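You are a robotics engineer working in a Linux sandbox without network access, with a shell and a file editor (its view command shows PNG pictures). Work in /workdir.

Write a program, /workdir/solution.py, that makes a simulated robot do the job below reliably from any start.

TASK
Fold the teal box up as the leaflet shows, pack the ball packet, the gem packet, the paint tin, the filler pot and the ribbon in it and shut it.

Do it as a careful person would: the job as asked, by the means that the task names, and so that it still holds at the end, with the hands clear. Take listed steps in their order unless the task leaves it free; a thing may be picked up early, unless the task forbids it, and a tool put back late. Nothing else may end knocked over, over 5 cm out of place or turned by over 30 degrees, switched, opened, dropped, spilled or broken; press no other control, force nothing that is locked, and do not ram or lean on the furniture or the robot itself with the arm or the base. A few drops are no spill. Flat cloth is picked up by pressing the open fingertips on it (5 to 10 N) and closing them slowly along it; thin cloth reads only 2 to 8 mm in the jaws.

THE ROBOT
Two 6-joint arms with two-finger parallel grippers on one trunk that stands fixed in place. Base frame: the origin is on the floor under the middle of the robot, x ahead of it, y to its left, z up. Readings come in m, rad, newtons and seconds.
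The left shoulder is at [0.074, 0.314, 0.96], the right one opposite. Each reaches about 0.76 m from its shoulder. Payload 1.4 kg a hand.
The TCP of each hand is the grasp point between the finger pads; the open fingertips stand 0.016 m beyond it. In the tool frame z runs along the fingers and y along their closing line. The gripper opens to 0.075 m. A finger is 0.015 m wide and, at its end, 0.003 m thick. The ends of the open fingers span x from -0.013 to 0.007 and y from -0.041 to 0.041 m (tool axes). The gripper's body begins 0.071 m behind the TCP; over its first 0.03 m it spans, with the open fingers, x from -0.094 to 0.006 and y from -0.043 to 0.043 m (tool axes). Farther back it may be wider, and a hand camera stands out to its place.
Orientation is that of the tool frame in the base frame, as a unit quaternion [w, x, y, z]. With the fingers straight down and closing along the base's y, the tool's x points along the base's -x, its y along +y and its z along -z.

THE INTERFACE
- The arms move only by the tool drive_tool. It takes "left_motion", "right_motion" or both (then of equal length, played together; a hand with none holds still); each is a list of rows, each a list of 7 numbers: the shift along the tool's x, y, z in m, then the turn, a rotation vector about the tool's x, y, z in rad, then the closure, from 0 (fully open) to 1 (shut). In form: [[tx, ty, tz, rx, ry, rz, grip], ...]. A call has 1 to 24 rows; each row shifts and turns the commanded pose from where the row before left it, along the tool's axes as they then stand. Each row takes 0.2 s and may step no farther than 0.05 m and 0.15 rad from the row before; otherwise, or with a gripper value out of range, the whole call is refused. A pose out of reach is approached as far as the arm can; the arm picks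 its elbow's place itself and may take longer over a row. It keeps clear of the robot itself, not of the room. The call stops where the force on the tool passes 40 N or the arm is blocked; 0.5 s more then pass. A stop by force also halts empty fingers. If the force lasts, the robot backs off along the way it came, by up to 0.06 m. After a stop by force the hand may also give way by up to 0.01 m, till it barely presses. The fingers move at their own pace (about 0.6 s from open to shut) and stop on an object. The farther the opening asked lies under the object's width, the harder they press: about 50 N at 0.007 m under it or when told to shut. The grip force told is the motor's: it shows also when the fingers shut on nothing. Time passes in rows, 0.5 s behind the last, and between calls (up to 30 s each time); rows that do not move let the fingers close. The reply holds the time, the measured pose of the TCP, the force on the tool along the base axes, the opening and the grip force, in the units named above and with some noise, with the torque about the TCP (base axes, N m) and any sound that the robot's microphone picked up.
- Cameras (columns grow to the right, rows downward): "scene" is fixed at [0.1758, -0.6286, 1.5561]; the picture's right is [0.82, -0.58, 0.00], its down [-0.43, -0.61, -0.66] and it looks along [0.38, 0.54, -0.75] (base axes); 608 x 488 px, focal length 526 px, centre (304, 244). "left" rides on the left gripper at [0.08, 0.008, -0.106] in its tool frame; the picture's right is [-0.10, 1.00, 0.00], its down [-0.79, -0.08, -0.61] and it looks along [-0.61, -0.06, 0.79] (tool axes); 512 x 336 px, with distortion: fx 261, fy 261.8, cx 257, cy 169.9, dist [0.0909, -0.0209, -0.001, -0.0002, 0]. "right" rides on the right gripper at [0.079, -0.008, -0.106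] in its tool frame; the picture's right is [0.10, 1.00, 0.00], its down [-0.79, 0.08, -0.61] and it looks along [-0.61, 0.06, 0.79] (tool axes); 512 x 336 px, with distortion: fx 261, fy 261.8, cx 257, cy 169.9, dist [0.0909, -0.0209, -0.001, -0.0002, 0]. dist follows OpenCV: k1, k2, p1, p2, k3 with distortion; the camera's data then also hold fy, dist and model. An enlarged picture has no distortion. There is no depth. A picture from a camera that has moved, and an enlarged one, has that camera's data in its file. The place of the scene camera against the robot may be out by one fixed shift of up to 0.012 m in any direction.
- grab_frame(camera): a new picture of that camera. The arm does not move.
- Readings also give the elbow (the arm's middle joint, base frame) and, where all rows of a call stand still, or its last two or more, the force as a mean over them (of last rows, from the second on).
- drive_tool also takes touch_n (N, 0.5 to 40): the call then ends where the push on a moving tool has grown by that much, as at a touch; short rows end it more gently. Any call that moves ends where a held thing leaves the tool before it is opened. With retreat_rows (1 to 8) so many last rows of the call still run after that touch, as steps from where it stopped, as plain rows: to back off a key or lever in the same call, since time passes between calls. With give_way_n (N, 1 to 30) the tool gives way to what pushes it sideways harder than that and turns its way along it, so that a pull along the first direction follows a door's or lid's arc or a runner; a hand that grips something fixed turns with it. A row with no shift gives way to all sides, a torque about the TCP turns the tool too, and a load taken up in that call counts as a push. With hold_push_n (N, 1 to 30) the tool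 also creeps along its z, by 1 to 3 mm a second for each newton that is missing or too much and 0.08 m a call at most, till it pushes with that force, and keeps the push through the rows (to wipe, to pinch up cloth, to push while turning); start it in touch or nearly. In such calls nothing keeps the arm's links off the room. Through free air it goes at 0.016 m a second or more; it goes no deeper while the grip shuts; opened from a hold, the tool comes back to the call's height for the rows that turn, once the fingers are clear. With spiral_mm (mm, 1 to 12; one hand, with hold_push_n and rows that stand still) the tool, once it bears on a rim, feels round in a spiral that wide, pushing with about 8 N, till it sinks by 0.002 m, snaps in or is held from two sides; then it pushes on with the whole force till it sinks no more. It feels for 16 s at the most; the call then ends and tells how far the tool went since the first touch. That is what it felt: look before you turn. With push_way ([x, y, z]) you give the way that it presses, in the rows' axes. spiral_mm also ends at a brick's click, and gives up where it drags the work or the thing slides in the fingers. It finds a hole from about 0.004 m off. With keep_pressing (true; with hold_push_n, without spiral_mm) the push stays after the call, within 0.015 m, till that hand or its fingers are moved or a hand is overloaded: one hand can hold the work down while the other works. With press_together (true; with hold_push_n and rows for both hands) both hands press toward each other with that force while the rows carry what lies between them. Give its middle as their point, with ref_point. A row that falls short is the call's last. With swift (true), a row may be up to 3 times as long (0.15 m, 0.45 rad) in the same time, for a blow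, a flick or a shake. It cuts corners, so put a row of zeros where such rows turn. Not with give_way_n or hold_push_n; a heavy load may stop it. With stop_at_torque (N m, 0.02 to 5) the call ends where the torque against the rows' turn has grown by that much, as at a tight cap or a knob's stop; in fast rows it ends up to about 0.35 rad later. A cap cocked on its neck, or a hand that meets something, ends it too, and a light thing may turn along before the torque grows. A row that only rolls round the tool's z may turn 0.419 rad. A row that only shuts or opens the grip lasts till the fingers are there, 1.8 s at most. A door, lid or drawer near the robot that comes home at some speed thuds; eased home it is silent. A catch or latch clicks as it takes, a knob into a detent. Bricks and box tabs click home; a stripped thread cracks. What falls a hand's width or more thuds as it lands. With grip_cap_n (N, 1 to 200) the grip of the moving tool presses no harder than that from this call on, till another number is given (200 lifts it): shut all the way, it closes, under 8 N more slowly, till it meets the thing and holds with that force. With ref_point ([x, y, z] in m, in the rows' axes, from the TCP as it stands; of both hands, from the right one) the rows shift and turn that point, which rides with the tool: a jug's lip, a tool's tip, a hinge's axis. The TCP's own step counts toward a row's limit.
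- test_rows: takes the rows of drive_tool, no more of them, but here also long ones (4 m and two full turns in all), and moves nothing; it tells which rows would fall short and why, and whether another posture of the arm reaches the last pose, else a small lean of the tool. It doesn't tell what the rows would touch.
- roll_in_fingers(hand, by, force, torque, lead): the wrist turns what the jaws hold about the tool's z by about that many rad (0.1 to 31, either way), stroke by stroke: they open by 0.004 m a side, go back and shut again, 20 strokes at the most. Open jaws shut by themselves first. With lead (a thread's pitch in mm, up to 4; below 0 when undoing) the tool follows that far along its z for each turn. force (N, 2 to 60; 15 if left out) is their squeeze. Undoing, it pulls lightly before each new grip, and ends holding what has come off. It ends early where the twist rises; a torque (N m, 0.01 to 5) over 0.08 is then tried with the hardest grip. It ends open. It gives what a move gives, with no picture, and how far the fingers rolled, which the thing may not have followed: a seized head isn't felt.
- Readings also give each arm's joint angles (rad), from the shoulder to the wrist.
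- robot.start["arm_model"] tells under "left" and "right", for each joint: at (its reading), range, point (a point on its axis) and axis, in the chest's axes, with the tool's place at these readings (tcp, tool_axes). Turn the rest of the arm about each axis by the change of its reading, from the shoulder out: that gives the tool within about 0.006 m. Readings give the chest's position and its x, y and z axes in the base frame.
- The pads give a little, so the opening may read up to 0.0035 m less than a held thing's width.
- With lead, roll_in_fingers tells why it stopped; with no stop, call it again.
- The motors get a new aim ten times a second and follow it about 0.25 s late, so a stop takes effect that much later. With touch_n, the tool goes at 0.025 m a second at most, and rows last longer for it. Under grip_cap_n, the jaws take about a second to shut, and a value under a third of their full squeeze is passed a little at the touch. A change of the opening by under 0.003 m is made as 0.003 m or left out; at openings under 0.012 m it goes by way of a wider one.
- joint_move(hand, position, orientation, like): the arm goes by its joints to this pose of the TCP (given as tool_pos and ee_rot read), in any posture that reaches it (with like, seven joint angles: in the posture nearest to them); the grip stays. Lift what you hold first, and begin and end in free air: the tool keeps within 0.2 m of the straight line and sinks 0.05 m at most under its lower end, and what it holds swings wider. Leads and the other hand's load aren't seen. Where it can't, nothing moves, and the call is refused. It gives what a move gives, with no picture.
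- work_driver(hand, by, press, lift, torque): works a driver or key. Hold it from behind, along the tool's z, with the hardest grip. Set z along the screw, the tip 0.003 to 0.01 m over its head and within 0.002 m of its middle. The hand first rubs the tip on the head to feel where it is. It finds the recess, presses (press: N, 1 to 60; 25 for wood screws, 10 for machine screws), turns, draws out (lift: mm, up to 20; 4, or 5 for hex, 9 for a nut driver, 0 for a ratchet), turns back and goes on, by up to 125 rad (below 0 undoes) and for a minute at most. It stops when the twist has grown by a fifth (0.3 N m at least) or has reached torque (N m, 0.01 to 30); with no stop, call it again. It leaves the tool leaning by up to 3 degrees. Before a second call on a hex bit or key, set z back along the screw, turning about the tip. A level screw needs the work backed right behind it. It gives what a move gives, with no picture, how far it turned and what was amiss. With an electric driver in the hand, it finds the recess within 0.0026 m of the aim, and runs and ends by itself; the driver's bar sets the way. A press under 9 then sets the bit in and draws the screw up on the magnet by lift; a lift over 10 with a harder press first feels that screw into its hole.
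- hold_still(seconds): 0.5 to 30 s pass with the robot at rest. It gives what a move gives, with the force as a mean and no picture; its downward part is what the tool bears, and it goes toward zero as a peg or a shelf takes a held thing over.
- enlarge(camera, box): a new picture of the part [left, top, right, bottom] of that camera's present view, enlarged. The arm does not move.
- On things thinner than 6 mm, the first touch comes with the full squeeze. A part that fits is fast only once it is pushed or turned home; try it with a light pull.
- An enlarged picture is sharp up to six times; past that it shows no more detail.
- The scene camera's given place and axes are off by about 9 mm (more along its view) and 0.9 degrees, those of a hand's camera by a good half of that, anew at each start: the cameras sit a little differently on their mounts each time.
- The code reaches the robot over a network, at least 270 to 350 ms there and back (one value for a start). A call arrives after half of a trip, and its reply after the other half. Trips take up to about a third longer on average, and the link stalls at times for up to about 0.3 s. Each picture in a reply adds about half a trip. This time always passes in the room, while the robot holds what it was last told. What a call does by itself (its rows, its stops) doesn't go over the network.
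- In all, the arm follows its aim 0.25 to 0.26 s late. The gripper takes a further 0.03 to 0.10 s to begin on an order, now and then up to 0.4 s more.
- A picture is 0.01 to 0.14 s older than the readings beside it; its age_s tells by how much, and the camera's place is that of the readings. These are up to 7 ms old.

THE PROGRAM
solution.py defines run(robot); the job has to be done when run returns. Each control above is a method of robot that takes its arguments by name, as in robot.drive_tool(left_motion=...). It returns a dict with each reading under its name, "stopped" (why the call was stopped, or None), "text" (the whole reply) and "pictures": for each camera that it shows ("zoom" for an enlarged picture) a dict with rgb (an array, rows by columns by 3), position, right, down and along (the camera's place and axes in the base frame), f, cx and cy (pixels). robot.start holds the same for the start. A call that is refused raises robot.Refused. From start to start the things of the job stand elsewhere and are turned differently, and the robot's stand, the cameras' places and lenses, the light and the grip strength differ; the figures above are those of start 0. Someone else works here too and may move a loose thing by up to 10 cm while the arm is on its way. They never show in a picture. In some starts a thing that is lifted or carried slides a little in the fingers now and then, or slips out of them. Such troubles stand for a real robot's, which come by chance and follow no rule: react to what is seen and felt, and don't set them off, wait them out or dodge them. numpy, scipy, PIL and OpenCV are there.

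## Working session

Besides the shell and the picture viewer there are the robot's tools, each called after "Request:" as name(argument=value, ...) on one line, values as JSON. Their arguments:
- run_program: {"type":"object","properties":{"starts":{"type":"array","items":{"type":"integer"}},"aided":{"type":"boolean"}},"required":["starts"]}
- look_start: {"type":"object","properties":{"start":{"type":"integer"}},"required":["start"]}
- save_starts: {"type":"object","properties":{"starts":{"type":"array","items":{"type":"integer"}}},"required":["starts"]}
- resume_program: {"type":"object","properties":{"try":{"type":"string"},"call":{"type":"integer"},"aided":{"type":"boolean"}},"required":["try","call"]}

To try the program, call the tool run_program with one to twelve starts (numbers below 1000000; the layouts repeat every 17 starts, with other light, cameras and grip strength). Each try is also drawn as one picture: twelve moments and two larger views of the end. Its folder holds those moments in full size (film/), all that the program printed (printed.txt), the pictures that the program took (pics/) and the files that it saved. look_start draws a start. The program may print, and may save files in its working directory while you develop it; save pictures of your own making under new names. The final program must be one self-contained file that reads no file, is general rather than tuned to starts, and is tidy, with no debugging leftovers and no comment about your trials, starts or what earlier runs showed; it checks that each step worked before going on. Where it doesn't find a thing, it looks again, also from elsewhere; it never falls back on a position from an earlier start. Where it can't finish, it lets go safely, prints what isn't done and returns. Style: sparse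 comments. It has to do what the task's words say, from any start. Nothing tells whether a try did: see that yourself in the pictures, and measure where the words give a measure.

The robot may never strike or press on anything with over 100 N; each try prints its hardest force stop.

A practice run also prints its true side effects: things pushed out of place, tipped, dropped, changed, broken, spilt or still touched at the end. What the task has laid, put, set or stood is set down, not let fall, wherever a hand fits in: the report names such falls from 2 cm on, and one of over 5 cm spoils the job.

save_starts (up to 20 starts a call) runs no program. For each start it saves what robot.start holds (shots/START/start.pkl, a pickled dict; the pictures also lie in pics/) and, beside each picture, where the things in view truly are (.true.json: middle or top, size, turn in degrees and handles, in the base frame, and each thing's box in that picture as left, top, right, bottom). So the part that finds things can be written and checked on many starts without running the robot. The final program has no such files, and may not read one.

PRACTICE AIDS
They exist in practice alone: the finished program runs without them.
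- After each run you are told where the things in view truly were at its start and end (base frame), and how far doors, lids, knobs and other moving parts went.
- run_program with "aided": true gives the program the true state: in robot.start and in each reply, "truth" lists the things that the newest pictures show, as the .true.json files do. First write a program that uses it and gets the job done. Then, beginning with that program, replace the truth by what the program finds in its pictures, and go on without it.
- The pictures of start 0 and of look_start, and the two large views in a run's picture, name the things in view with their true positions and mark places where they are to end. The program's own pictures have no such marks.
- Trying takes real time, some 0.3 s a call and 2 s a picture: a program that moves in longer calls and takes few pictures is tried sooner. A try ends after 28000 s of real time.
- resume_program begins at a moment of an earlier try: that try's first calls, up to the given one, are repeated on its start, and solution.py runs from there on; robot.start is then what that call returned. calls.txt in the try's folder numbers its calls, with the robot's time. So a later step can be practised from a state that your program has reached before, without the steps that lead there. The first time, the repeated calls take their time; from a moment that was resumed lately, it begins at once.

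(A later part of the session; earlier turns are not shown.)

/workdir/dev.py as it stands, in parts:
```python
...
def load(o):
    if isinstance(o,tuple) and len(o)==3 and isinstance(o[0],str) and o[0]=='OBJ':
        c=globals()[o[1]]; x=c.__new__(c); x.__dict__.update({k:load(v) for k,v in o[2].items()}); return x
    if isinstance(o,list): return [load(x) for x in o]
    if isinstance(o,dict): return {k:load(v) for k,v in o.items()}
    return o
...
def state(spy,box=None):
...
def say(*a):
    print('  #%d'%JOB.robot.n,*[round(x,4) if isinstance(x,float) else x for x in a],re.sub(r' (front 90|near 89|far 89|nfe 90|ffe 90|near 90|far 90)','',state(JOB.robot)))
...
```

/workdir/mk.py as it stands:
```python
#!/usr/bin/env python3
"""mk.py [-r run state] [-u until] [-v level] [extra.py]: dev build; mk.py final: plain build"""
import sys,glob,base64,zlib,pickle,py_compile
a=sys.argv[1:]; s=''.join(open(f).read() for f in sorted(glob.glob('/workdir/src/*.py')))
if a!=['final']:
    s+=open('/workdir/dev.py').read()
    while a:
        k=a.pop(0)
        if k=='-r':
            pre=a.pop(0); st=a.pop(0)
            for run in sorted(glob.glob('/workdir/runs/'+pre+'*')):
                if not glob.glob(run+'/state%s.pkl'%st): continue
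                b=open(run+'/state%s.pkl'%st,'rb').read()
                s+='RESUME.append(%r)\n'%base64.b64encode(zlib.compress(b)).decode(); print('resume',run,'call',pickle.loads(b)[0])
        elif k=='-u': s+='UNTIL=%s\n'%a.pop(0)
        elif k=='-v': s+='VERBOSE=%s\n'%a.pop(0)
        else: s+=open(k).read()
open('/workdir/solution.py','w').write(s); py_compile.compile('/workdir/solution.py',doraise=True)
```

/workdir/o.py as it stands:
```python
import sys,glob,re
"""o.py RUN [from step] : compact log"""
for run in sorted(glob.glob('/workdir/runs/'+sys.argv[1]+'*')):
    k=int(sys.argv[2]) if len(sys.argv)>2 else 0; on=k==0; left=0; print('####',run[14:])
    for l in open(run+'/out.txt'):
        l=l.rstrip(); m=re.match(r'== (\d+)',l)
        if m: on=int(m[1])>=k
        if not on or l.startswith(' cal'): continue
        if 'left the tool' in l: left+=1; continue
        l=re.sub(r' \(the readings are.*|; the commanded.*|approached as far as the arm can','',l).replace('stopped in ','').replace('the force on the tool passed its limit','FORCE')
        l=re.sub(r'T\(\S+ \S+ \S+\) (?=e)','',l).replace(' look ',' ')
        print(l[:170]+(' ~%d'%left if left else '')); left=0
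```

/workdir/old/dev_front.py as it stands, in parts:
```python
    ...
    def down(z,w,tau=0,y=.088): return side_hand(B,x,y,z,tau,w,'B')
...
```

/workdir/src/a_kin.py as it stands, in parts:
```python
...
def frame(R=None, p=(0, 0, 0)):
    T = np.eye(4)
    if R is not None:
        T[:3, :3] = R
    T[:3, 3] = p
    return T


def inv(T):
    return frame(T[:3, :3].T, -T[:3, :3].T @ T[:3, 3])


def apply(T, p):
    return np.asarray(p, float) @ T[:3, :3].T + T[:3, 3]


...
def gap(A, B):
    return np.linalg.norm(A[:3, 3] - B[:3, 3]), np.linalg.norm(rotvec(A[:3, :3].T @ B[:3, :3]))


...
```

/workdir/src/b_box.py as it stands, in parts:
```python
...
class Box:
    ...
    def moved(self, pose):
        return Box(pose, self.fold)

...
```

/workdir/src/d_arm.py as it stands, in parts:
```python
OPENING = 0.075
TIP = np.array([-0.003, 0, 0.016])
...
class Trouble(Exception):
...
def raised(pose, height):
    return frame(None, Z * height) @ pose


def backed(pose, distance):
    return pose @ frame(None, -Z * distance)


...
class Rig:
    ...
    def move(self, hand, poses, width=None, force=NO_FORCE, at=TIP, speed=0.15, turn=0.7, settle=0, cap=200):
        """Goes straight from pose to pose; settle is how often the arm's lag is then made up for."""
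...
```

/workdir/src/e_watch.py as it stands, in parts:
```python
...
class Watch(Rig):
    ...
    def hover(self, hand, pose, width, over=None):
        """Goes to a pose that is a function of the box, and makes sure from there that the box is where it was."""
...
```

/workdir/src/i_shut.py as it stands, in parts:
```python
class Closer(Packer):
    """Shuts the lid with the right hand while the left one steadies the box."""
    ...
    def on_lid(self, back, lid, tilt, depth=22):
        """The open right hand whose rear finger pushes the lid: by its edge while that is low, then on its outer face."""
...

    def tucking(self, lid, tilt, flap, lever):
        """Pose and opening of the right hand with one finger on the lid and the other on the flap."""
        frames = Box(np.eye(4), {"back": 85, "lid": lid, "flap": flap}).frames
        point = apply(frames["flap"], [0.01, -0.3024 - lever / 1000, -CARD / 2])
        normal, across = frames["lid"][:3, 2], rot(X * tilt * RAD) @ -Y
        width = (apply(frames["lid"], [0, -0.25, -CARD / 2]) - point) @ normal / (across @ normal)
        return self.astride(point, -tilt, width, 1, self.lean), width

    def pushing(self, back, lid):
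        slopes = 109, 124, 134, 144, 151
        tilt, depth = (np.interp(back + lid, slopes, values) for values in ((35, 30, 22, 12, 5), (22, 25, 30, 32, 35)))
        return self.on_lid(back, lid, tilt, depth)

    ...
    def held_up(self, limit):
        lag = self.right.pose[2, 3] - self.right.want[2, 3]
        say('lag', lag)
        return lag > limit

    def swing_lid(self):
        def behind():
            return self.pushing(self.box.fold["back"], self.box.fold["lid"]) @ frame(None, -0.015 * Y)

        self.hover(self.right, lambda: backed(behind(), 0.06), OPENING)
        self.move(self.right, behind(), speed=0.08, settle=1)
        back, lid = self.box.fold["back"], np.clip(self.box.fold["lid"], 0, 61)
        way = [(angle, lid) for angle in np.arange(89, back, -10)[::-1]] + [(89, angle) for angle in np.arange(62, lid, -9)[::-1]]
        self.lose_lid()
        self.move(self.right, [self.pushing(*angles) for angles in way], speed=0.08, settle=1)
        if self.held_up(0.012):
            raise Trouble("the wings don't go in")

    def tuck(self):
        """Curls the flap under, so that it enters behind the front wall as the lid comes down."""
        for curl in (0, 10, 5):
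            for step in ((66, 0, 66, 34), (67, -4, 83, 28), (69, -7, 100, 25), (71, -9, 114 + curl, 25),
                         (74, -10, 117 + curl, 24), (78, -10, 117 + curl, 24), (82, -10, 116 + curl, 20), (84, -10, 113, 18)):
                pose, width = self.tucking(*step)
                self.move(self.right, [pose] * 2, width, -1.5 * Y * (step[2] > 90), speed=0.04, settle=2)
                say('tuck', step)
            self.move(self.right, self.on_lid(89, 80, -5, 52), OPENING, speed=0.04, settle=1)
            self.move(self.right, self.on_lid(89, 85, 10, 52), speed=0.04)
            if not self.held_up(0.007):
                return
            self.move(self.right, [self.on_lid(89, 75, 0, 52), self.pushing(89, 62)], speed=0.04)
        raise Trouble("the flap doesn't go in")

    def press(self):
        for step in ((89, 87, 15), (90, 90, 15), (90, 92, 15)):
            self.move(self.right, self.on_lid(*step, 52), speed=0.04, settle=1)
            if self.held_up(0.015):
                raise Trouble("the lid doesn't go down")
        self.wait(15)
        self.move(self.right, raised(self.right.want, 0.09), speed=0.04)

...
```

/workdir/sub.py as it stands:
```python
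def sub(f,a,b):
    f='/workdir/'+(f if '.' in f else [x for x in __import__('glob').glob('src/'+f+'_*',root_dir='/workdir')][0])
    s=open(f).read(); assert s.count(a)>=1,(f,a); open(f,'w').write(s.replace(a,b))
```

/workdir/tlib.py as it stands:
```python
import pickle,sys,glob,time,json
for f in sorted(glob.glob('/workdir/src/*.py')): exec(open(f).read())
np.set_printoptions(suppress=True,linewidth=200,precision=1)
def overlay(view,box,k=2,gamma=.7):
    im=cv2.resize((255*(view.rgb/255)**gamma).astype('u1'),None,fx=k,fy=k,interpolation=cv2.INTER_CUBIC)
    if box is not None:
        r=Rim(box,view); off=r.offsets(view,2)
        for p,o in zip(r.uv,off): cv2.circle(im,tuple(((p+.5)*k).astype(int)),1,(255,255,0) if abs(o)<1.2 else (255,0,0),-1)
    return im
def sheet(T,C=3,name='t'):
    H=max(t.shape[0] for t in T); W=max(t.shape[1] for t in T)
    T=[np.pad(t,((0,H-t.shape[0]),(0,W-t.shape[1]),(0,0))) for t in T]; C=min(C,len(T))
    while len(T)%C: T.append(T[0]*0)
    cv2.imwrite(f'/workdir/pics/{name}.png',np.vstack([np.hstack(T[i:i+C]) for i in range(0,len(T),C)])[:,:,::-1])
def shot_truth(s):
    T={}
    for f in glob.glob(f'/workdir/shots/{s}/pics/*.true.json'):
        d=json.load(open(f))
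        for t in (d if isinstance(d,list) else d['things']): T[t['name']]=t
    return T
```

```bash
cd /workdir && cat src/h_pack.py; python3 o.py 080_start60 9 | head -40
```

```text
BOARD = TABLE + 0.008


class Block:
    """An upright block, or a cylinder if it has no width; its pose is the middle of its bottom."""

    def __init__(self, length, width, height, pose=None):
        self.size = np.array([length, width or length, height]) / 1000
        self.radius = 0 if width else self.size[0] / 2
        self.pose = pose

    def beside(self, points):
        q = np.abs(points[..., :2]) - self.size[:2] / 2 + self.radius
        return np.linalg.norm(q.clip(0), axis=-1) + q.max(-1).clip(None, 0) - self.radius

    def distance(self, points):
        points = apply(inv(self.pose), points)
        return np.maximum(self.beside(points), points[..., 2] - self.size[2])

    def outline(self):
        ways = np.array([heading(a) for a in np.arange(16) * np.pi / 8])
        return (ways if self.radius else (1.5 * ways).clip(-1, 1)) * self.size / 2


class Item(Block):
    """A thing to pack; slot is its x, y and turn in the box, rim the edge of its top that has another colour."""

    def __init__(self, name, size, colour, slot, rim=0.0):
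        super().__init__(*size)
        self.name, self.dimensions, self.colour, self.rim = name, size, colour, rim
        self.slot = frame(rot(Z * slot[2] * RAD), [slot[0] / 1000, slot[1] / 1000, CARD / 2])

    def matches(self, view, box, near, span):
        """The best few scores and poses of the item in a view, in the plane of near and within span of it."""
        cell, turn = (0.001, 2) if span < 0.03 else (0.0025, 12)
        edge, half = round(span / cell), round(0.05 / cell)
        steps = np.arange(-edge - half, edge + half + 1) * cell
        grid = np.stack(np.broadcast_arrays(steps[:, None], steps, self.size[2]), -1)
        points = apply(near, grid)
        uv = view.project(points)
        rgb, seen = sample(view.rgb, uv), view.holds(uv)
        card = np.zeros(seen.shape)
        card[seen] = box.hit(view.eye, points[seen] - view.eye)[0]
        seen, masks = card > 0.97, colours(rgb)
        pale = masks["white"] | masks["wood"] & np.isfinite(card)
        value = np.float32(rgb.max(-1) * (masks[self.colour] | pale) * seen)
        brightest = np.maximum(cv2.dilate(value, np.ones((int(0.03 / cell),) * 2)), 0.7 * np.percentile(view.rgb.max(-1), 90))
        top = (10 * (value / brightest - 0.68)).clip(-1, 1)
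        if self.colour != "white":
            top = np.where(masks[self.colour] & (value > 0.55 * brightest), 1, top)
        top = cv2.morphologyEx(np.float32(top), cv2.MORPH_CLOSE, np.ones((2 * int(0.003 / cell) + 1,) * 2)) * seen
        # the item's side may have any colour
        eye, patch = apply(inv(near), view.eye), grid[edge:-edge, edge:-edge]
        side = eye * self.size[2] / eye[2] * (span < 0.05)
        yaws, scores = [0] if self.radius else np.arange(-90, 90, turn) * RAD, []
        for yaw in yaws:
            away = [self.beside((patch - share * side) @ rot(Z * yaw)) for share in (0, 0.5, 1)]
            inside = (-(away[0] + self.rim) / 0.002).clip(0, 1)
            outside = (np.min(away, 0) / 0.002).clip(0, 1) * (np.min(away, 0) < 0.007)
            kernel = np.float32(inside / inside.sum() - outside / outside.sum()) / 2
            agree, shown = (cv2.matchTemplate(np.float32(image), k, cv2.TM_CCORR)
                            for image, k in ((top, kernel), (seen, np.abs(kernel))))
            scores.append(agree / np.maximum(shown, 0.5) - 0.7 * (1 - shown))
        best, which = np.max(scores, 0), np.argmax(scores, 0)
        peaks = np.argwhere(best == cv2.dilate(best, np.ones((int(0.04 / cell),) * 2)))
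        return [(best[i, j], near @ frame(rot(Z * yaws[which[i, j]]), [(i - edge) * cell, (j - edge) * cell, 0]))
                for i, j in sorted(peaks, key=lambda peak: -best[tuple(peak)])[:3]]

    def shade(self, view, pose):
        """The colour that the view shows on the item; a bright top may be washed out."""
        points = [apply(pose, self.outline() * share + Z * self.size[2] * level)
                  for share in (0.2, 0.4, 0.6, 0.8) for level in (1, 0.6, 0.2)]
        masks = colours(sample(view.rgb, view.project(np.array(points))))
        colour = max(("purple", "pink", "yellow"), key=lambda name: masks[name].mean())
        return colour if masks[colour].mean() > 0.08 else "white"

    def on_wood(self, view, pose):
        around = apply(pose, self.outline() * 1.5)
        return colours(sample(view.rgb, view.project(around)))["wood"].mean() > 0.6


class Packer(Builder):
    """Packs the things with the left hand."""

    PAD = TIP - 0.004 * Z
    WALLS = ((2.8, 170, 53, 81.5, 0), (2.8, 170, 53, -81.5, 0), (164, 10, 54, 0, 83), (164, 2.8, 50, 0, -83.5))

    def __init__(self, robot):
        super().__init__(robot)
        self.items = [Item("ball packet", (58, 40, 21), "white", (38, 26, 0)),
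                      Item("gem packet", (46, 34, 18), "purple", (-42, -4, 0)),
                      Item("paint tin", (45, None, 21), "white", (-30, 41, 0), 0.0035),
                      Item("filler pot", (48, None, 21), "yellow", (-27, -51, 0)),
                      Item("ribbon", (44, None, 18), "pink", (30, -27, 0))]
        self.seats = {}

    def obstacles(self, item):
        for other in self.items:
            if other.name in self.seats:
                other.pose = self.box.pose @ self.seats[other.name]
        walls = [Block(*size, self.box.pose @ frame(None, [x / 1000, y / 1000, 0])) for *size, x, y in self.WALLS]
        return walls + [other for other in self.items if other is not item and other.pose is not None]

    def clearance(self, item, points):
        near = [block for block in self.obstacles(item) if block.distance(points.reshape(-1, 3)[::17]).min() < 0.06]
        return np.min([block.distance(points).min(-1) for block in near] + [np.ones(points.shape[:-2])], 0)

    def margin(self, points, back=0.082):
        """How far these points keep from where the wings, the flap and the back wall are to be."""
        x, y, _ = np.moveaxis(apply(inv(self.box.pose), points), -1, 0)
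        return np.minimum(0.073 - np.abs(x), np.minimum(0.069 - y, y + back)).min(-1)

    def packed(self, item):
        if item.name not in self.seats:
            return False
        others = self.obstacles(item)[len(self.WALLS):]
        outline = apply(item.pose, item.outline())
        # the back wall shoves in what stands out a little there
        return self.margin(outline, 0.094) > -0.002 and all(other.distance(outline).min() > -0.004 for other in others)

    def reaching(self, point, bearing, tilt, roll=0):
        """The hand with its pads at the point, its camera towards the bearing and its top tilted that way."""
        cam = heading(bearing)
        return tool(-Z - np.tan(tilt * RAD) * cam + np.tan(roll * RAD) * np.cross(Z, cam), cam, point, self.PAD)

    def spot_item(self, item, view, near, span):
        """Takes an item's place from a view, be it in the box, on the board or on the table."""
        found = []
        for score, pose in item.matches(view, self.box, frame(None, [*near[:2], BOARD]), span):
            if score > 0.45 and item.shade(view, pose) == item.colour:
                boxed = self.margin(pose[None, :3, 3]) > -0.005
                height = self.box.pose[2, 3] + CARD / 2 if boxed else TABLE if item.on_wood(view, pose) else BOARD
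                alike = [(*other.matches(view, self.box, frame(None, [*pose[:2, 3], height]), 0.014)[0], other)
                         for other in self.items if other.colour == item.colour]
                score, pose, best = max(alike, key=lambda match: match[0])
                if best is item and score > (0.64 if boxed else 0.86 if span > 0.05 and item.colour == "white" else 0.7):
                    found.append((score, pose, boxed))
        if not found:
            return False
        item.score, item.pose, boxed = max(found, key=lambda match: match[0])
        self.seats.pop(item.name, None)
        if boxed:
            self.seats[item.name] = inv(self.box.pose) @ item.pose
        return True

    def overview(self, wanted):
        """Looks over the table and into the box until these items are seen."""
        hand, wanted = self.left, list(wanted)
        x, y, _ = self.box.spot
        stations = [(0.36, 0.22), (0.38, 0.10), (0.38, 0.34), (0.46, 0.2), (0.29, 0.2), (x - 0.03, y + 0.03), (x - 0.05, y - 0.03)]
        for station, turn in [(station, turn) for turn in (0, -0.9) for station in stations]:
            point = np.array([*station, TABLE + 0.17])
            poses = [self.reaching(point, self.inward(point) + turn, tilt) for tilt in (-10, 0, 10, 20, 30)]
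            self.go(hand, hand.easiest(poses, lambda pose: [pose]), 0)
            view = self.view(hand)
            for item in list(wanted):
                near, span = ((0.48, 0.15), 0.28) if item.pose is None else (item.pose[:2, 3], 0.28 if turn else 0.15)
                if self.spot_item(item, view, near, span):
                    wanted.remove(item)
            if not wanted:
                return
        raise Trouble(f"the {wanted[0].name} isn't to be seen")

    def inward(self, point):
        x, y, _ = self.left.chain.point[0] - point
        return np.arctan2(y, x)

    def inspect(self, item):
        """Looks at an item from as steeply above as the arm allows."""
        point = item.pose[:3, 3]
        poses = [backed(self.reaching(point, self.inward(point) + turn, tilt), 0.115)
                 for tilt in (0, 8, 16, 24, 32) for turn in (0, -0.8, 0.8, -1.5)]
        poses = [raised(pose, max(0, TABLE + 0.085 - pose[2, 3])) for pose in poses]
        self.travel(self.left, self.left.easiest(poses, lambda pose: [pose]), OPENING, TABLE + 0.085)
        if self.margin(point[None]) > -0.04:
            self.look(self.left)
        if not self.spot_item(item, self.view(self.left), point, 0.04):
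            self.overview([item])

    def plan_pick(self, item):
        """The hand's pose, the item's width in the jaws and their opening."""
        middle = apply(item.pose, Z * item.size[2] / 2)
        yaw = np.arctan2(item.pose[1, 0], item.pose[0, 0])
        options = []
        turns, offsets = (range(0, 360, 15), [0]) if item.radius else (range(0, 360, 90), (0, 0.011))
        for turn, offset, tilt, roll in itertools.product(turns, offsets, (0, 10, 18, 25, 31, 37, 43), (0, -10, 10)):
            pose = self.reaching(middle + offset * heading(yaw + turn * RAD), yaw + turn * RAD, tilt, roll)
            across = item.size[0 if turn % 180 else 1]
            cost = 0.0002 * abs(tilt - 20) + 0.0004 * abs(roll) + 0.4 * (across - item.size[1]) + 0.15 * offset
            cost -= 0.001 * np.cos(yaw + turn * RAD - self.inward(middle))
            for width in (min(OPENING, across + 0.022), across + 0.009):
                room = self.clearance(item, apply(pose, hand_hull(width)))
                options.append((cost - min(room, 0.006) - 0.4 * (width - across), pose, across, width))
        for _, pose, across, width in sorted(options, key=lambda option: option[0]):
            if min(self.left.ease(T) for T in (pose, backed(pose, 0.08), raised(pose, 0.01))) > 0.03:
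                return pose, across, width
        raise Trouble(f"the {item.name} is out of reach")

    def plan_place(self, item, hold, across):
        """The hand's pose that sets the item down near its slot, with room for the fingers; hold is the item in the hand."""
        steps = np.arange(-0.104, 0.105, 0.004)
        places = apply(self.box.pose, item.slot[:3, 3] + [(x, y, 0) for x in steps for y in steps])
        places = places[self.margin(places[:, None]) > item.size[1] / 2]
        away = np.linalg.norm(apply(inv(self.box.pose @ item.slot), places), axis=1)
        awaited = [Block(*other.dimensions, self.box.pose @ other.slot) for other in self.items
                   if other is not item and other.name not in self.seats]
        picked, options = np.arctan2(-hold[0, 2], -hold[2, 2]) / RAD, []
        for bearing, tilt in itertools.product(np.arange(45, 226, 15) * RAD + self.box.spot[2], (10, 17, 24)):
            if abs(tilt - picked) > 21:
                continue
            pose = self.reaching(np.zeros(3), bearing, tilt)
            outline = apply(pose @ hold, item.outline())
            shift = -np.r_[outline[:, :2].mean(0), outline[:, 2].min()]
            feet = places[:, None] + (outline + shift) * [1, 1, 0]
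            room = np.minimum(self.margin(feet) + 0.002, self.clearance(item, feet))
            free = np.flatnonzero(room > 0)
            if len(free):
                hull = apply(pose, hand_hull(across + 0.008)) + shift
                room = np.minimum(room[free], self.clearance(item, places[free, None] + hull)).clip(None, 0.007)
                crowding = sum((0.01 - block.distance(feet[free]).min(1)).clip(0) for block in awaited)
                costs = 0.15 * away[free] + 0.5 * crowding + 0.00008 * abs(tilt - picked) - room - 3 * room.clip(None, 0)
                options += [(costs[i], frame(None, places[free[i]] + shift) @ pose) for i in np.argsort(costs)[:6]]
        for _, pose in sorted(options, key=lambda option: option[0]):
            if min(self.left.ease(pose), self.left.ease(raised(pose, 0.06))) > 0.03:
                return pose
        raise Trouble(f"there is no room for the {item.name}")

    def approach(self, item, pose, width):
        """Brings the fingers close to the item, and tells whether it still lies there."""
        self.move(self.left, backed(pose, 0.036), width, speed=0.08, settle=2)
        score, found = item.matches(self.view(self.left), self.box, frame(None, item.pose[:3, 3]), 0.014)[0]
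        say('close', item.name, float(score), (found[:2, 3] - item.pose[:2, 3]) * 1e3)
        return score > 0.6 and gap(found, item.pose)[0] < 0.008

    def pick(self, item):
        """Gives the hand's pose as it closed on the item, and the item's width in the jaws."""
        hand, doubted = self.left, False
        for _ in range(7):
            pose, across, width = self.plan_pick(item)
            seen, above = item.pose, backed(pose, 0.085)
            self.travel(hand, hand.lifted(above, TABLE + 0.075 - above[2, 3]), OPENING, TABLE + 0.085)
            if not self.spot_item(item, self.view(hand), seen[:3, 3], 0.03):
                self.overview([item])
            elif gap(seen, item.pose)[0] < 0.012:
                pose, across, width = self.plan_pick(item)
                if gap(pose, above)[1] < 0.3:
                    self.plan_place(item, inv(pose) @ item.pose, across)
                    if self.approach(item, pose, width) or doubted:
                        break
                    self.move(hand, hand.lifted(hand.want, 0.045), speed=0.08)
                    doubted = True
        else:
            raise Trouble(f"the {item.name} doesn't stay in its place")
        self.move(hand, pose, speed=0.05, settle=1)
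        hand.cap = 9
        self.grip(hand, 0)
        self.wait(0.5)
        return pose, across

    def holding(self, across, leeway=0.007):
        return across - 0.007 < self.left.opening < across + leeway

    def lower(self, pose):
        self.move(self.left, self.left.lifted(pose, 0.03), speed=0.06, settle=2)
        self.move(self.left, raised(pose, 0.009), speed=0.03)

    def set_down(self, pose, across):
        hand = self.left
        self.move(hand, raised(pose, -0.001), speed=0.03, settle=1)
        self.grip(hand, across + 0.008)
        self.move(hand, hand.lifted(pose, 0.03), speed=0.05)

    def transfer(self, item):
        hand = self.left
        origin, across = self.pick(item)
        hold, boxed = inv(origin) @ item.pose, item.name in self.seats
        if boxed:
            self.unsure = {side + " back ear": (50, 100) for side in SIDES}
        try:
            if not self.holding(across):
                raise Trouble("the fingers have missed")
            if boxed and not self.holding(across, 0.0008):
                self.grip(hand, across + 0.01)
                raise Trouble("the fingers have caught the card too")
            self.move(hand, [hand.lifted(origin, height) for height in (0.03, 0.075)], speed=0.08)
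            if not self.holding(across):
                raise Trouble("it has slipped")
            self.hover(hand, lambda: hand.lifted(self.plan_place(item, hold, across), 0.072), 0, TABLE + 0.08)
            place = self.plan_place(item, hold, across)
            item.pose = frame(None, (place @ hold)[:3, 3])
            self.seats.pop(item.name, None)
            self.travel(hand, hand.lifted(place, 0.072), 0)
            if not self.holding(across):
                raise Trouble("it has slipped")
            self.lower(place)
            if hand.pose[2, 3] > place[2, 3] + 0.016:
                raise Trouble("something is in the way")
            self.set_down(place, across)
        except Trouble as trouble:
            print(f"Trouble with the {item.name}: {trouble}")
            if self.holding(across):
                item.pose = origin @ hold
                self.travel(hand, hand.lifted(origin, 0.075), 0, TABLE + 0.08)
                self.lower(origin)
                self.set_down(origin, across)
            else:
                self.grip(hand, min(OPENING, hand.opening + 0.008))
        finally:
            hand.cap = 200
        self.move(hand, hand.lifted(hand.want, TABLE + 0.09 - hand.want[2, 3]), speed=0.1)

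    def pack(self):
        spot = self.tray_spot(0.082)
        if np.linalg.norm(spot[:2] - self.left.chain.point[0, :2]) > 0.53:
            spot = self.ground.spot((0.35, -0.03), 0.07, [(-0.1, 0.1, -0.15, 0.11), (-0.1, 0.1, -0.35, -0.15)])
        self.bring(spot)
        self.park(self.right)
        self.home = None
        self.overview([item for item in self.items if item.name not in self.seats] or self.items[:1])
        for item in self.items * 2:
            for _ in range(5):
                if self.packed(item):
                    break
                self.transfer(item)
                self.inspect(item)
            else:
                raise Trouble(f"the {item.name} doesn't get into the box")
        for item in self.items:
            self.inspect(item)
        loose = [item.name for item in self.items if not self.packed(item)]
        if loose:
            raise Trouble(f"the {loose[0]} doesn't lie in the box")
#### 080_start60
== 9 packing #597 t=1248
  #605 ball packet 0.96 z8 [-10.  -7.]
  #607 ball packet 0.96 z8 [-10.  -6.]
  #610 close ball packet 0.8263 [-4. -2.] T(0.385 -0.022 0) inner 98 flap 62 nw 93 fbe 87 fw 90
  #630 ball packet 0.99 seat [18. 19.] true in box (18 20 12) yaw -15 tilt 0
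  #632 gem packet 0.93 z8 [1. 3.]
  #634 gem packet 0.92 z8 [1. 5.]
  #637 close gem packet 0.8531 [-2.  1.] T(0.385 -0.022 0) top 81 inner 98 flap 62 nw 93
  #657 gem packet 0.91 seat [-30.  -8.] true in box (-30 -5 21) yaw -2 tilt 30
  #659 paint tin 1.00 z8 [ 2. -4.]
  #663 close paint tin 0.7941 [-3. -1.] T(0.386 -0.022 0) inner 98 flap 62 nw 93
  #683 paint tin 0.98 seat [-40.  38.] true in box (-42 36 12) yaw 27 tilt 0
  #685 filler pot 0.99 z8 [-1. -2.]
  #688 close filler pot 0.9709 [-2.  0.] T(0.382 -0.020 2) top 81 inner 98 flap 62 nbe 87 nw 93 fbe 87
  #707 filler pot 0.98 seat [-26. -59.] true in box (-27 -60 12) yaw 28 tilt 0
  #710 ribbon 1.00 z8 [-1. -4.]
  #714 close ribbon 0.9916 [-2.  0.] T(0.382 -0.020 2) inner 98 back 3 flap 62 nw 93 fbe 87 fw 90
  #734 ribbon 0.98 seat [ 30. -40.] true in box (30 -38 11) yaw 28 tilt 0
  #737 ball packet 0.99 seat [24. 17.] true in box (24 18 12) yaw -15 tilt 0
  #740 gem packet 0.80 seat [-31.  -8.] true in box (-31 -3 21) yaw -1 tilt 29
  #743 paint tin 0.89 seat [-38.  35.] true in box (-42 36 12) yaw 27 tilt 0
  #746 filler pot 0.99 seat [-27. -60.] true in box (-27 -60 12) yaw 28 tilt 0
  #749 ribbon 0.99 seat [ 30. -40.] true in box (30 -38 11) yaw 28 tilt 0
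== 10 shutting the lid #749 t=1540
  #758 steady [-42.8  78.8  51.8] T(0.381 -0.025 3) top 81 inner 98 nbe 87 fbe 87
 #771 r n131 0.94 e(-2 -7 -0.6 z-0.1) back 19/? lid 1/-1 flap 66/62
  #771 prop T(0.382 -0.026 3) top 81 inner 98 flap 62 nw 93
  #779 lag 0.0005 T(0.382 -0.026 3) top 81 inner 98 lid 61 flap 62 nw 93
  #782 tuck (66, 0, 66, 34) T(0.382 -0.026 3) top 81 inner 98 lid 62 flap 66 nw 93 fw 90
  #785 tuck (67, -4, 83, 28) T(0.382 -0.026 3) top 81 inner 98 lid 69 flap 73 fw 90
  #788 tuck (69, -7, 100, 25) T(0.382 -0.026 3) top 81 inner 98 lid 71 flap 92 nw 93 fw 90
  #791 tuck (71, -9, 114, 25) T(0.382 -0.026 3) top 81 inner 98 lid 73 flap 95 nw 93 fw 90
  #794 tuck (74, -10, 117, 24) T(0.382 -0.026 3) top 81 inner 98 lid 77 flap 94 nw 92 fw 90
  #797 tuck (78, -10, 117, 24) T(0.382 -0.026 3) top 81 inner 98 lid 78 flap 99 nw 92 fw 90
  #800 tuck (82, -10, 116, 20) T(0.382 -0.027 3) top 81 inner 98 lid 82 flap 98 nw 92 fw 90
  #803 tuck (84, -10, 113, 18) T(0.382 -0.027 3) top 81 inner 98 lid 83 flap 97 nw 92 fw 90
  #806 lag -0.0016 T(0.382 -0.027 3) top 81 inner 98 lid 88 flap 91 nw 92
  #808 lag -0.0007 T(0.382 -0.027 3) top 81 inner 98 lid 89 flap 90 nw 92
  #810 lag 0.0004 T(0.382 -0.027 3) top 81 inner 98 lid 92 flap 87 nw 92
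```

```bash
cd /workdir && cat sub.py && python3 - <<'E'
from sub import sub
sub('i','''        self.hover(self.right, lambda: backed(behind(), 0.06), OPENING)
        self.move(self.right, behind(), speed=0.08, settle=1)
''','''        # the flap is tucked by what is seen from where the hand then is, as the arm's errors change with its posture
        if self.slope < 100:
            self.hover(self.right, lambda: raised(self.tucking(71, -9, 114, 25)[0], 0.02), OPENING)
        from_above = self.box.pose
        self.hover(self.right, lambda: backed(behind(), 0.06), OPENING)
        self.move(self.right, behind(), speed=0.08, settle=1)
''')
sub('i','''            raise Trouble("the wings don't go in")
''','''            raise Trouble("the wings don't go in")
        if gap(from_above, self.box.pose)[0] < 0.016:
            self.box = self.box.moved(from_above)
''')
a=open('src/i_shut.py').read(); i=a.index('    def tuck(self):'); j=a.index('    def press(self):')
a=a[:i]+'''    def curl(self, steps):
        for step in steps:
            pose, width = self.tucking(*step)
            self.move(self.right, [pose] * 2, width, -1.5 * Y * (step[2] > 90), speed=0.04, settle=2)
            say('tuck', step)

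    def tuck(self):
        """Curls the flap under, so that it enters behind the front wall as the lid comes down."""
        self.curl([(66, 0, 66, 34), (67, -4, 83, 28), (69, -7, 100, 25)])
        for more in (0, 8, 16, 24):
            self.curl([(71, -9, 114 + more, 25), (74, -10, 117 + more, 24), (78, -10, 117 + more, 24), (82, -10, 116 + more, 20)])
            if not self.held_up(0.006):
                self.curl([(84, -10, 113, 18)])
                self.move(self.right, self.on_lid(89, 80, -5, 52), OPENING, speed=0.04, settle=1)
                self.move(self.right, self.on_lid(89, 85, 10, 52), speed=0.04)
                if not self.held_up(0.007):
                    return
            # a flap that has landed on the wall may stay there, so the finger comes at it from the front
            self.move(self.right, self.on_lid(89, 73, -5, 52), OPENING, speed=0.04, settle=1)
            self.curl([(75, -10, 85, 24), (74, -10, 105, 25), (73, -10, 114 + more, 25)])
        raise Trouble("the flap doesn't go in")

'''+a[j:]
open('src/i_shut.py','w').write(a)
E
cat > /tmp/g.py <<'E'
exec(open('/workdir/tlib.py').read()); exec(open('/workdir/dev.py').read().split("class Spy")[0])
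n0,k,J=pickle.load(open('/workdir/runs/080_start62/state10.pkl','rb')); J=load(J); J.left,J.right=J.hands; J.lean=0; B=inv(J.box.pose)
def show(n,P,w): print(n,'A',apply(B@P,TIP+Y*w/2)*1e3,'B',apply(B@P,TIP-Y*w/2)*1e3,'w %.0f'%(w*1e3))
for s in [(66, 0, 66, 34), (67, -4, 83, 28), (69, -7, 100, 25),(71,-9,114,25),(74,-10,117,24),(78,-10,117,24),(82,-10,116,20),(84,-10,113,18),(75, -10, 85, 24), (74, -10, 105, 25), (73, -10, 114, 25),(71,-9,122,25),(71,-9,138,25),(78,-10,141,24),(82,-10,140,20)]: show(s,*J.tucking(*s))
for s in [(89,73,-5,52),(89,80,-5,52),(89,85,10,52)]: show(s,J.on_lid(*s),.075)
E
python3 /tmp/g.py
```

```text
def sub(f,a,b):
    f='/workdir/'+(f if '.' in f else [x for x in __import__('glob').glob('src/'+f+'_*',root_dir='/workdir')][0])
    s=open(f).read(); assert s.count(a)>=1,(f,a); open(f,'w').write(s.replace(a,b))
(66, 0, 66, 34) A [ 10.   79.2 112.5] B [ 10.   13.4 112.5] w 66
(67, -4, 83, 28) A [ 10.   69.7 107.2] B [ 10.   15.1 111.1] w 55
(69, -7, 100, 25) A [ 10.   63.3 100.7] B [ 10.   15.5 106.6] w 48
(71, -9, 114, 25) A [10.  58.9 94.2] B [ 10.   13.9 101.3] w 46
(74, -10, 117, 24) A [10.  59.6 87.3] B [10.  14.9 95.2] w 45
(78, -10, 117, 24) A [10.  61.7 76.7] B [10.  10.9 85.6] w 52
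(82, -10, 116, 20) A [10.  64.3 69.8] B [10.  13.9 78.7] w 51
(84, -10, 113, 18) A [10.  66.2 66.1] B [10.  15.3 75.1] w 52
(75, -10, 85, 24) A [10.  73.2 87.5] B [10.  23.6 96.2] w 50
(74, -10, 105, 25) A [10.  64.8 86.6] B [10.  15.2 95.3] w 50
(73, -10, 114, 25) A [10.  60.2 88.9] B [10.  14.1 97. ] w 47
(71, -9, 122, 25) A [10.  55.4 94.2] B [ 10.   13.1 100.9] w 43
(71, -9, 138, 25) A [10.  48.6 95.8] B [ 10.   13.8 101.3] w 35
(78, -10, 141, 24) A [10.  52.2 79.9] B [10.  14.  86.6] w 39
(82, -10, 140, 20) A [10.  56.5 72.8] B [10.  17.8 79.6] w 39
(89, 73, -5, 52) A [-0.  92.1 82.2] B [-0.  17.4 88.7] w 75
(89, 80, -5, 52) A [-0.  95.7 69.2] B [-0.  21.  75.7] w 75
(89, 85, 10, 52) A [-0.  96.4 79.2] B [-0.  22.5 66.2] w 75
```

```bash
cd /workdir && python3 - <<'E'
from sub import sub
sub('i','''    def tucking(self, lid, tilt, flap, lever):
        """Pose and opening of the right hand with one finger on the lid and the other on the flap."""''','''    def tucking(self, lid, tilt, flap, lever, slack=0):
        """Pose and opening of the right hand with one finger on the flap and the other on the lid, or slack from it."""''')
sub('i','''@ normal / (across @ normal)
''','''@ normal / (across @ normal)
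        width = min(OPENING, width + slack / 1000)
''')
a=open('src/i_shut.py').read(); i=a.index('    def tuck(self):'); j=a.index('    def press(self):')
a=a[:i]+'''    def tuck(self):
        """Curls the flap under, so that it enters behind the front wall as the lid comes down."""
        for more, afresh in ((0, True), (8, False), (16, False), (10, True), (20, False)):
            if afresh:
                self.move(self.right, self.pushing(89, 62), speed=0.04)
                self.curl([(66, 0, 66, 34), (67, -4, 83, 28), (69, -7, 100, 25), (71, -9, 114 + more, 25), (74, -10, 117 + more, 24)])
            else:
                # a flap that has landed on the wall stays there till it is shoved off
                self.curl([(78, -10, flap, 27, 12) for flap in (75, 95, 110, 117 + more)])
            self.curl([(78, -10, 117 + more, 24), (82, -10, 116 + more, 20)])
            if not self.held_up(0.006):
                self.curl([(84, -10, 113, 18)])
                self.move(self.right, self.on_lid(89, 80, -5, 52), OPENING, speed=0.04, settle=1)
                self.move(self.right, self.on_lid(89, 85, 10, 52), speed=0.04)
                if not self.held_up(0.007):
                    return
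            self.move(self.right, self.on_lid(89, 75, -10, 52), OPENING, speed=0.04, settle=1)
        raise Trouble("the flap doesn't go in")

'''+a[j:]
open('src/i_shut.py','w').write(a)
E
sed -i 's/(75, -10, 85, 24), (74, -10, 105, 25), (73, -10, 114, 25),(71,-9,122,25),(71,-9,138,25)/(78,-10,75,27,12),(78,-10,95,27,12),(78,-10,110,27,12),(78,-10,125,27,12)/; s/(89,73,-5,52)/(89,75,-10,52)/' /tmp/g.py; python3 /tmp/g.py | tail -9
cat > /tmp/x1.py <<'E'
BIAS=0.0
_tuck=Closer.tuck
def tuck(self):
    say('box for tuck',state(self.robot,self.box)); self.box=self.box.moved(frame(None,[0,BIAS,0])@self.box.pose); _tuck(self)
Closer.tuck=tuck
E
./mk.py -r 080_start62 10 -v 2 /tmp/x1.py
```

```text
(78, -10, 75, 27, 12) A [10.  79.9 78.4] B [10.   9.3 90.9] w 72
(78, -10, 95, 27, 12) A [10.  71.4 74.4] B [10.  -2.  87.4] w 75
(78, -10, 110, 27, 12) A [10.  64.4 73.5] B [10.  -6.5 86. ] w 72
(78, -10, 125, 27, 12) A [10.  57.4 74.5] B [10.  -7.1 85.8] w 66
(78, -10, 141, 24) A [10.  52.2 79.9] B [10.  14.  86.6] w 39
(82, -10, 140, 20) A [10.  56.5 72.8] B [10.  17.8 79.6] w 39
(89, 75, -10, 52) A [-0.  92.5 72. ] B [-0.  18.6 85.1] w 75
(89, 80, -5, 52) A [-0.  95.7 69.2] B [-0.  21.  75.7] w 75
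(89, 85, 10, 52) A [-0.  96.4 79.2] B [-0.  22.5 66.2] w 75
resume /workdir/runs/080_start62 call 698
```

Request:
resume_program(try="080_start62", call=698, aided=true)

```text
start 62: the program ran to its end; ended at 1649 s after 75 calls; force stops 0; side effects: none; picture: runs/081_start62/film.png
truly, at the start (base frame, m): teal box middle [0.367, -0.236, 0.741], turned 157.0 degrees; ball packet middle [0.462, 0.123, 0.758], turned -128.0 degrees; teal box inside top [0.366, -0.237, 0.743], turned 157.0 degrees; gem packet middle [0.374, 0.14, 0.757], turned -128.0 degrees; paint tin middle [0.357, 0.254, 0.758], turned -128.0 degrees; filler pot middle [0.308, 0.19, 0.758], turned -128.0 degrees; ribbon middle [0.423, 0.203, 0.757], turned -128.0 degrees; supplies board middle [0.408, 0.164, 0.758], turned -128.0 degrees; teal box right front ear middle [0.31, -0.09, 0.741], turned to -0.0 degrees (shut 90.0, open 0.0); teal box right side middle [0.267, -0.194, 0.741], turned to -0.0 degrees (shut 90.0, open 0.0); teal box inner wall middle [0.433, -0.076, 0.741], turned to -0.0 degrees (shut 90.0, open 0.0); teal box front wall middle [0.411, -0.131, 0.741], turned to -0.0 degrees (shut 90.0, open 0.0); teal box wall top middle [0.422, -0.103, 0.741], turned to -0.0 degrees (shut 90.0, open 0.0); teal box right back ear middle [0.224, -0.298, 0.741], turned to 0.0 degrees (shut 90.0, open 0.0); teal box back wall middle [0.324, -0.34, 0.741], turned to -0.0 degrees (shut 90.0, open 0.0); teal box left front ear middle [0.51, -0.173, 0.741], turned to -0.0 degrees (shut 90.0, open 0.0)
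truly, at the end (base frame, m): teal box middle [0.371, -0.132, 0.741], turned -179.0 degrees; ball packet middle [0.406, -0.104, 0.753], turned -180.0 degrees; teal box inside top [0.371, -0.134, 0.743], turned -179.0 degrees; gem packet middle [0.327, -0.135, 0.752], turned -179.0 degrees; paint tin middle [0.34, -0.084, 0.753], turned 158.0 degrees; filler pot middle [0.349, -0.184, 0.753], turned 173.0 degrees; ribbon middle [0.406, -0.155, 0.752], turned 173.0 degrees; teal box right back ear middle [0.319, -0.216, 0.768], turned to 89.5 degrees (shut 90.0, open 0.0); teal box back wall middle [0.371, -0.22, 0.768], turned to 87.7 degrees (shut 90.0, open 0.0); teal box left back ear middle [0.424, -0.215, 0.768], turned to 89.5 degrees (shut 90.0, open 0.0); teal box lid middle [0.371, -0.139, 0.792], turned to 94.2 degrees (shut 90.0, open 0.0); teal box right lid wing middle [0.294, -0.137, 0.771], turned to 91.2 degrees (shut 90.0, open 0.0); teal box right side middle [0.289, -0.133, 0.768], turned to 89.6 degrees (shut 90.0, open 0.0); supplies board middle [0.408, 0.164, 0.758], turned -128.0 degrees; leaflet middle [0.628, -0.255, 0.873], turned -97.0 degrees; teal box left lid wing middle [0.448, -0.136, 0.771], turned to 89.5 degrees (shut 90.0, open 0.0)
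truly, parts that move: teal box right front ear turns from 90 (shut) to 0 (open) degrees: -0 at the start, -3.1 to 131.1 on the way, 89.6 at the end; teal box right side turns from 90 (shut) to 0 (open) degrees: -0 at the start, -0 to 136.8 on the way, 89.6 at the end; teal box inner wall turns from 90 (shut) to 0 (open) degrees: -0 at the start, -2.9 to 98.6 on the way, 95 at the end; teal box front wall turns from 90 (shut) to 0 (open) degrees: -0 at the start, -5.3 to 90.5 on the way, 89.5 at the end; teal box wall top turns from 90 (shut) to 0 (open) degrees: -0 at the start, -0.1 to 105 on the way, 84.2 at the end; teal box right back ear turns from 90 (shut) to 0 (open) degrees: 0 at the start, -3.2 to 148.6 on the way, 89.5 at the end; teal box back wall turns from 90 (shut) to 0 (open) degrees: -0 at the start, -0.9 to 87.7 on the way, 87.7 at the end; teal box left front ear turns from 90 (shut) to 0 (open) degrees: -0 at the start, -26.7 to 131.3 on the way, 89.6 at the end
```

```bash
cd /workdir; python3 o.py 081
```

```text
#### 081_start62
== 10 shutting the lid #698 t=1486
 #701 l n289 0.87 e(-5 -4 0.1 z-1.9) top 80/84 inner 99/95
  #708 steady [-43.2  77.5  51.6] T(0.369 -0.130 0) top 84 inner 95 nbe 87 fbe 87
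 #710 r n73 0.83 e(-14 -7 0.0 z-0.7) top 80/84 inner 99/95 flap 73/68
 #720 r n113 0.88 e(-16 -5 -0.3 z-0.0) top 80/84 inner 99/95 back 24/? lid 3/-0 flap 65/62
  #720 prop T(0.371 -0.132 1) top 84 inner 95 flap 62 nw 93 fw 91
 #723 r n88 0.86 e(-11 -5 -0.7 z0.4) top 80/84 inner 99/95 back 25/28
 #726 r n187 0.85 e(-12 1 -0.6 z-1.4) top 80/84 inner 99/95 lid 3/-0
  #731 lag 0.0023 T(0.371 -0.132 1) top 84 inner 95 lid 62 flap 62 nw 93 fw 91
  #731 box for tuck e(-11 -5 -0.7 z0.4) top 80/84 inner 99/95 lid 45/62 T(0.371 -0.132 1) top 84 inner 95 lid 62 flap 62 nw 93 fw 91
  #735 tuck (66, 0, 66, 34) T(0.371 -0.132 1) top 84 inner 95 lid 62 flap 72 nw 93 fw 91
  #737 tuck (67, -4, 83, 28) T(0.371 -0.132 1) top 84 inner 95 lid 68 flap 83 nw 93 fw 91
  #739 tuck (69, -7, 100, 25) T(0.371 -0.132 1) top 84 inner 95 lid 70 flap 100 nw 93 fw 90
  #742 tuck (71, -9, 114, 25) T(0.371 -0.132 1) top 84 inner 95 lid 72 flap 105 nw 92 fw 90
  #745 tuck (74, -10, 117, 24) T(0.371 -0.132 1) top 84 inner 95 lid 75 flap 106 nw 92 fw 90
  #748 tuck (78, -10, 117, 24) T(0.371 -0.132 1) top 84 inner 95 lid 78 flap 112 nw 92 fw 90
  #751 tuck (82, -10, 116, 20) T(0.371 -0.132 1) top 84 inner 95 lid 81 flap 112 nw 91 fw 90
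  #751 lag -0.0002 T(0.371 -0.132 1) top 84 inner 95 lid 81 flap 112 nw 91 fw 90
  #753 tuck (84, -10, 113, 18) T(0.371 -0.132 0) top 84 inner 95 lid 83 flap 111 nw 91 fw 90
  #756 lag -0.0034 T(0.371 -0.132 0) top 84 inner 95 lid 89 flap 90 nw 91 fw 90
  #758 lag -0.003 T(0.371 -0.132 0) top 84 inner 95 lid 91 flap 89 nw 91 fw 90
  #760 lag -0.0002 T(0.371 -0.132 0) top 84 inner 95 lid 93 flap 87 nw 91 fw 90
  #762 lag 0.0016 T(0.371 -0.132 0) top 84 inner 95 lid 94 flap 86 nw 91 fw 90
 #771 r n166 0.82 e(-12 -6 -0.6 z-0.8) top 80/84 inner 99/95 back 89/88 lid 91/94 flap 54/86
 #771 r n198 0.85 e(-11 -5 -0.6 z-1.6) top 80/84 inner 99/95 lid 92/94 flap 89/86
== end #773 t=1648 T(0.371 -0.132 1) back 88 lid 94 near 90 nbe 90 nw 91 fbe 90 fw 90
```

```bash
cd /workdir && sed -i 's/^BIAS=.*/BIAS=0.010/' /tmp/x1.py && ./mk.py -r 080_start62 10 /tmp/x1.py
```

```text
resume /workdir/runs/080_start62 call 698
```

Request:
resume_program(try="080_start62", call=698, aided=true)

```text
start 62: the program ran to its end; ended at 1676 s after 98 calls; force stops 0; side effects: none; picture: runs/082_start62/film.png
truly, at the start (base frame, m): teal box middle [0.367, -0.236, 0.741], turned 157.0 degrees; ball packet middle [0.462, 0.123, 0.758], turned -128.0 degrees; teal box inside top [0.366, -0.237, 0.743], turned 157.0 degrees; gem packet middle [0.374, 0.14, 0.757], turned -128.0 degrees; paint tin middle [0.357, 0.254, 0.758], turned -128.0 degrees; filler pot middle [0.308, 0.19, 0.758], turned -128.0 degrees; ribbon middle [0.423, 0.203, 0.757], turned -128.0 degrees; supplies board middle [0.408, 0.164, 0.758], turned -128.0 degrees; teal box right front ear middle [0.31, -0.09, 0.741], turned to -0.0 degrees (shut 90.0, open 0.0); teal box right side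 middle [0.267, -0.194, 0.741], turned to -0.0 degrees (shut 90.0, open 0.0); teal box inner wall middle [0.433, -0.076, 0.741], turned to -0.0 degrees (shut 90.0, open 0.0); teal box front wall middle [0.411, -0.131, 0.741], turned to -0.0 degrees (shut 90.0, open 0.0); teal box wall top middle [0.422, -0.103, 0.741], turned to -0.0 degrees (shut 90.0, open 0.0); teal box right back ear middle [0.224, -0.298, 0.741], turned to 0.0 degrees (shut 90.0, open 0.0); teal box back wall middle [0.324, -0.34, 0.741], turned to -0.0 degrees (shut 90.0, open 0.0); teal box left front ear middle [0.51, -0.173, 0.741], turned to -0.0 degrees (shut 90.0, open 0.0)
truly, at the end (base frame, m): teal box middle [0.368, -0.134, 0.741], turned 180.0 degrees; ball packet middle [0.404, -0.106, 0.753], turned 180.0 degrees; teal box inside top [0.368, -0.136, 0.743], turned 180.0 degrees; gem packet middle [0.325, -0.136, 0.752], turned -180.0 degrees; paint tin middle [0.339, -0.086, 0.753], turned 157.0 degrees; filler pot middle [0.347, -0.186, 0.753], turned 172.0 degrees; ribbon middle [0.404, -0.158, 0.752], turned 172.0 degrees; teal box right back ear middle [0.316, -0.218, 0.768], turned to 89.5 degrees (shut 90.0, open 0.0); teal box back wall middle [0.368, -0.222, 0.768], turned to 87.6 degrees (shut 90.0, open 0.0); teal box left back ear middle [0.421, -0.218, 0.768], turned to 89.5 degrees (shut 90.0, open 0.0); teal box lid middle [0.368, -0.141, 0.794], turned to 92.8 degrees (shut 90.0, open 0.0); teal box right lid wing middle [0.292, -0.138, 0.773], turned to 92.0 degrees (shut 90.0, open 0.0); teal box right side middle [0.287, -0.134, 0.768], turned to 89.6 degrees (shut 90.0, open 0.0); supplies board middle [0.408, 0.164, 0.758], turned -128.0 degrees; leaflet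 middle [0.628, -0.255, 0.873], turned -97.0 degrees; teal box left lid wing middle [0.445, -0.138, 0.773], turned to 90.2 degrees (shut 90.0, open 0.0)
truly, parts that move: teal box right front ear turns from 90 (shut) to 0 (open) degrees: -0 at the start, -0 to -0 on the way, -0 at the end; teal box right side turns from 90 (shut) to 0 (open) degrees: -0 at the start, -0 to 89.7 on the way, 89.6 at the end; teal box inner wall turns from 90 (shut) to 0 (open) degrees: -0 at the start, -0 to 95.3 on the way, 94.4 at the end; teal box front wall turns from 90 (shut) to 0 (open) degrees: -0 at the start, -0 to 89.5 on the way, 89.5 at the end; teal box wall top turns from 90 (shut) to 0 (open) degrees: -0 at the start, -0 to 84.8 on the way, 84.8 at the end; teal box right back ear turns from 90 (shut) to 0 (open) degrees: 0 at the start, 0 to 89.5 on the way, 89.5 at the end; teal box back wall turns from 90 (shut) to 0 (open) degrees: -0 at the start, -0 to 87.6 on the way, 87.6 at the end; teal box left front ear turns from 90 (shut) to 0 (open) degrees: -0 at the start, -0 to 89.6 on the way, 89.6 at the end
```

```bash
cd /workdir; python3 o.py 082 | sed 's/T([^)]*)//; s/ nw.*//'
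```

```text
#### 082_start62
== 10 shutting the lid #698 t=1486
  #708 steady [-41.8  78.2  51.3]  top 84 inner 95 nbe 87 fbe 87
 #720 r n116 0.90 e(-16 -6 -0.2 z0.1) top 80/84 inner 99/95 back 24/? lid 3/-0 flap 65/62
  #720 prop  top 84 inner 95 flap 62
  #731 lag 0.002  top 84 inner 95 lid 62 flap 62
  #731 box for tuck e(-11 -6 -0.6 z0.6) top 80/84 inner 99/95 lid 45/62  top 84 inner 95 lid 62 flap 62
  #735 tuck (66, 0, 66, 34)  top 84 inner 95 lid 63 flap 62
  #738 tuck (67, -4, 83, 28)  top 84 inner 95 lid 64 flap 71
  #741 tuck (69, -7, 100, 25)  top 84 inner 95 lid 71 flap 86
  #744 tuck (71, -9, 114, 25)  top 84 inner 95 lid 74 flap 89
  #747 tuck (74, -10, 117, 24)  top 84 inner 95 lid 76 flap 87
  #750 tuck (78, -10, 117, 24)  top 84 inner 95 lid 77 flap 84
  #753 tuck (82, -10, 116, 20)  front 89 top 84 inner 95 lid 77 flap 84
  #753 lag 0.0109  front 89 top 84 inner 95 lid 77 flap 84
  #758 tuck (78, -10, 75, 27, 12)  top 85 inner 95 lid 76 flap 77
  #761 tuck (78, -10, 95, 27, 12)  top 85 inner 95 lid 76 flap 75
  #764 tuck (78, -10, 110, 27, 12)  top 85 inner 95 lid 76 flap 78
  #767 tuck (78, -10, 125, 27, 12)  top 85 inner 94 lid 79 flap 108
  #770 tuck (78, -10, 125, 24)  top 85 inner 94 lid 76 flap 123
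  #773 tuck (82, -10, 124, 20)  top 85 inner 94 lid 78 flap 123
  #773 lag 0.0029  top 85 inner 94 lid 78 flap 123
  #776 tuck (84, -10, 113, 18)  top 85 inner 94 lid 81 flap 114
  #779 lag -0.0052  top 85 inner 94 lid 89 flap 90
  #781 lag -0.0035  top 85 inner 94 lid 91 flap 89
  #783 lag 0.0028  top 85 inner 94 lid 92 flap 88
  #785 lag 0.0039  top 85 inner 94 lid 92 flap 87
 #794 r n198 0.88 e(-9 -6 -0.2 z-1.4) top 80/85 inner 99/94 back 89/88 lid 91/93 flap 56/87
 #794 r n195 0.88 e(-10 -5 -0.2 z-1.4) top 80/85 inner 99/94 lid 92/93
== end #796 t=1676  back 88 lid 93 near 90 nbe 90
```

```bash
cd /workdir && sed -i 's/^BIAS=.*/BIAS=-0.007/' /tmp/x1.py && ./mk.py -r 080_start62 10 /tmp/x1.py
```

```text
resume /workdir/runs/080_start62 call 698
```

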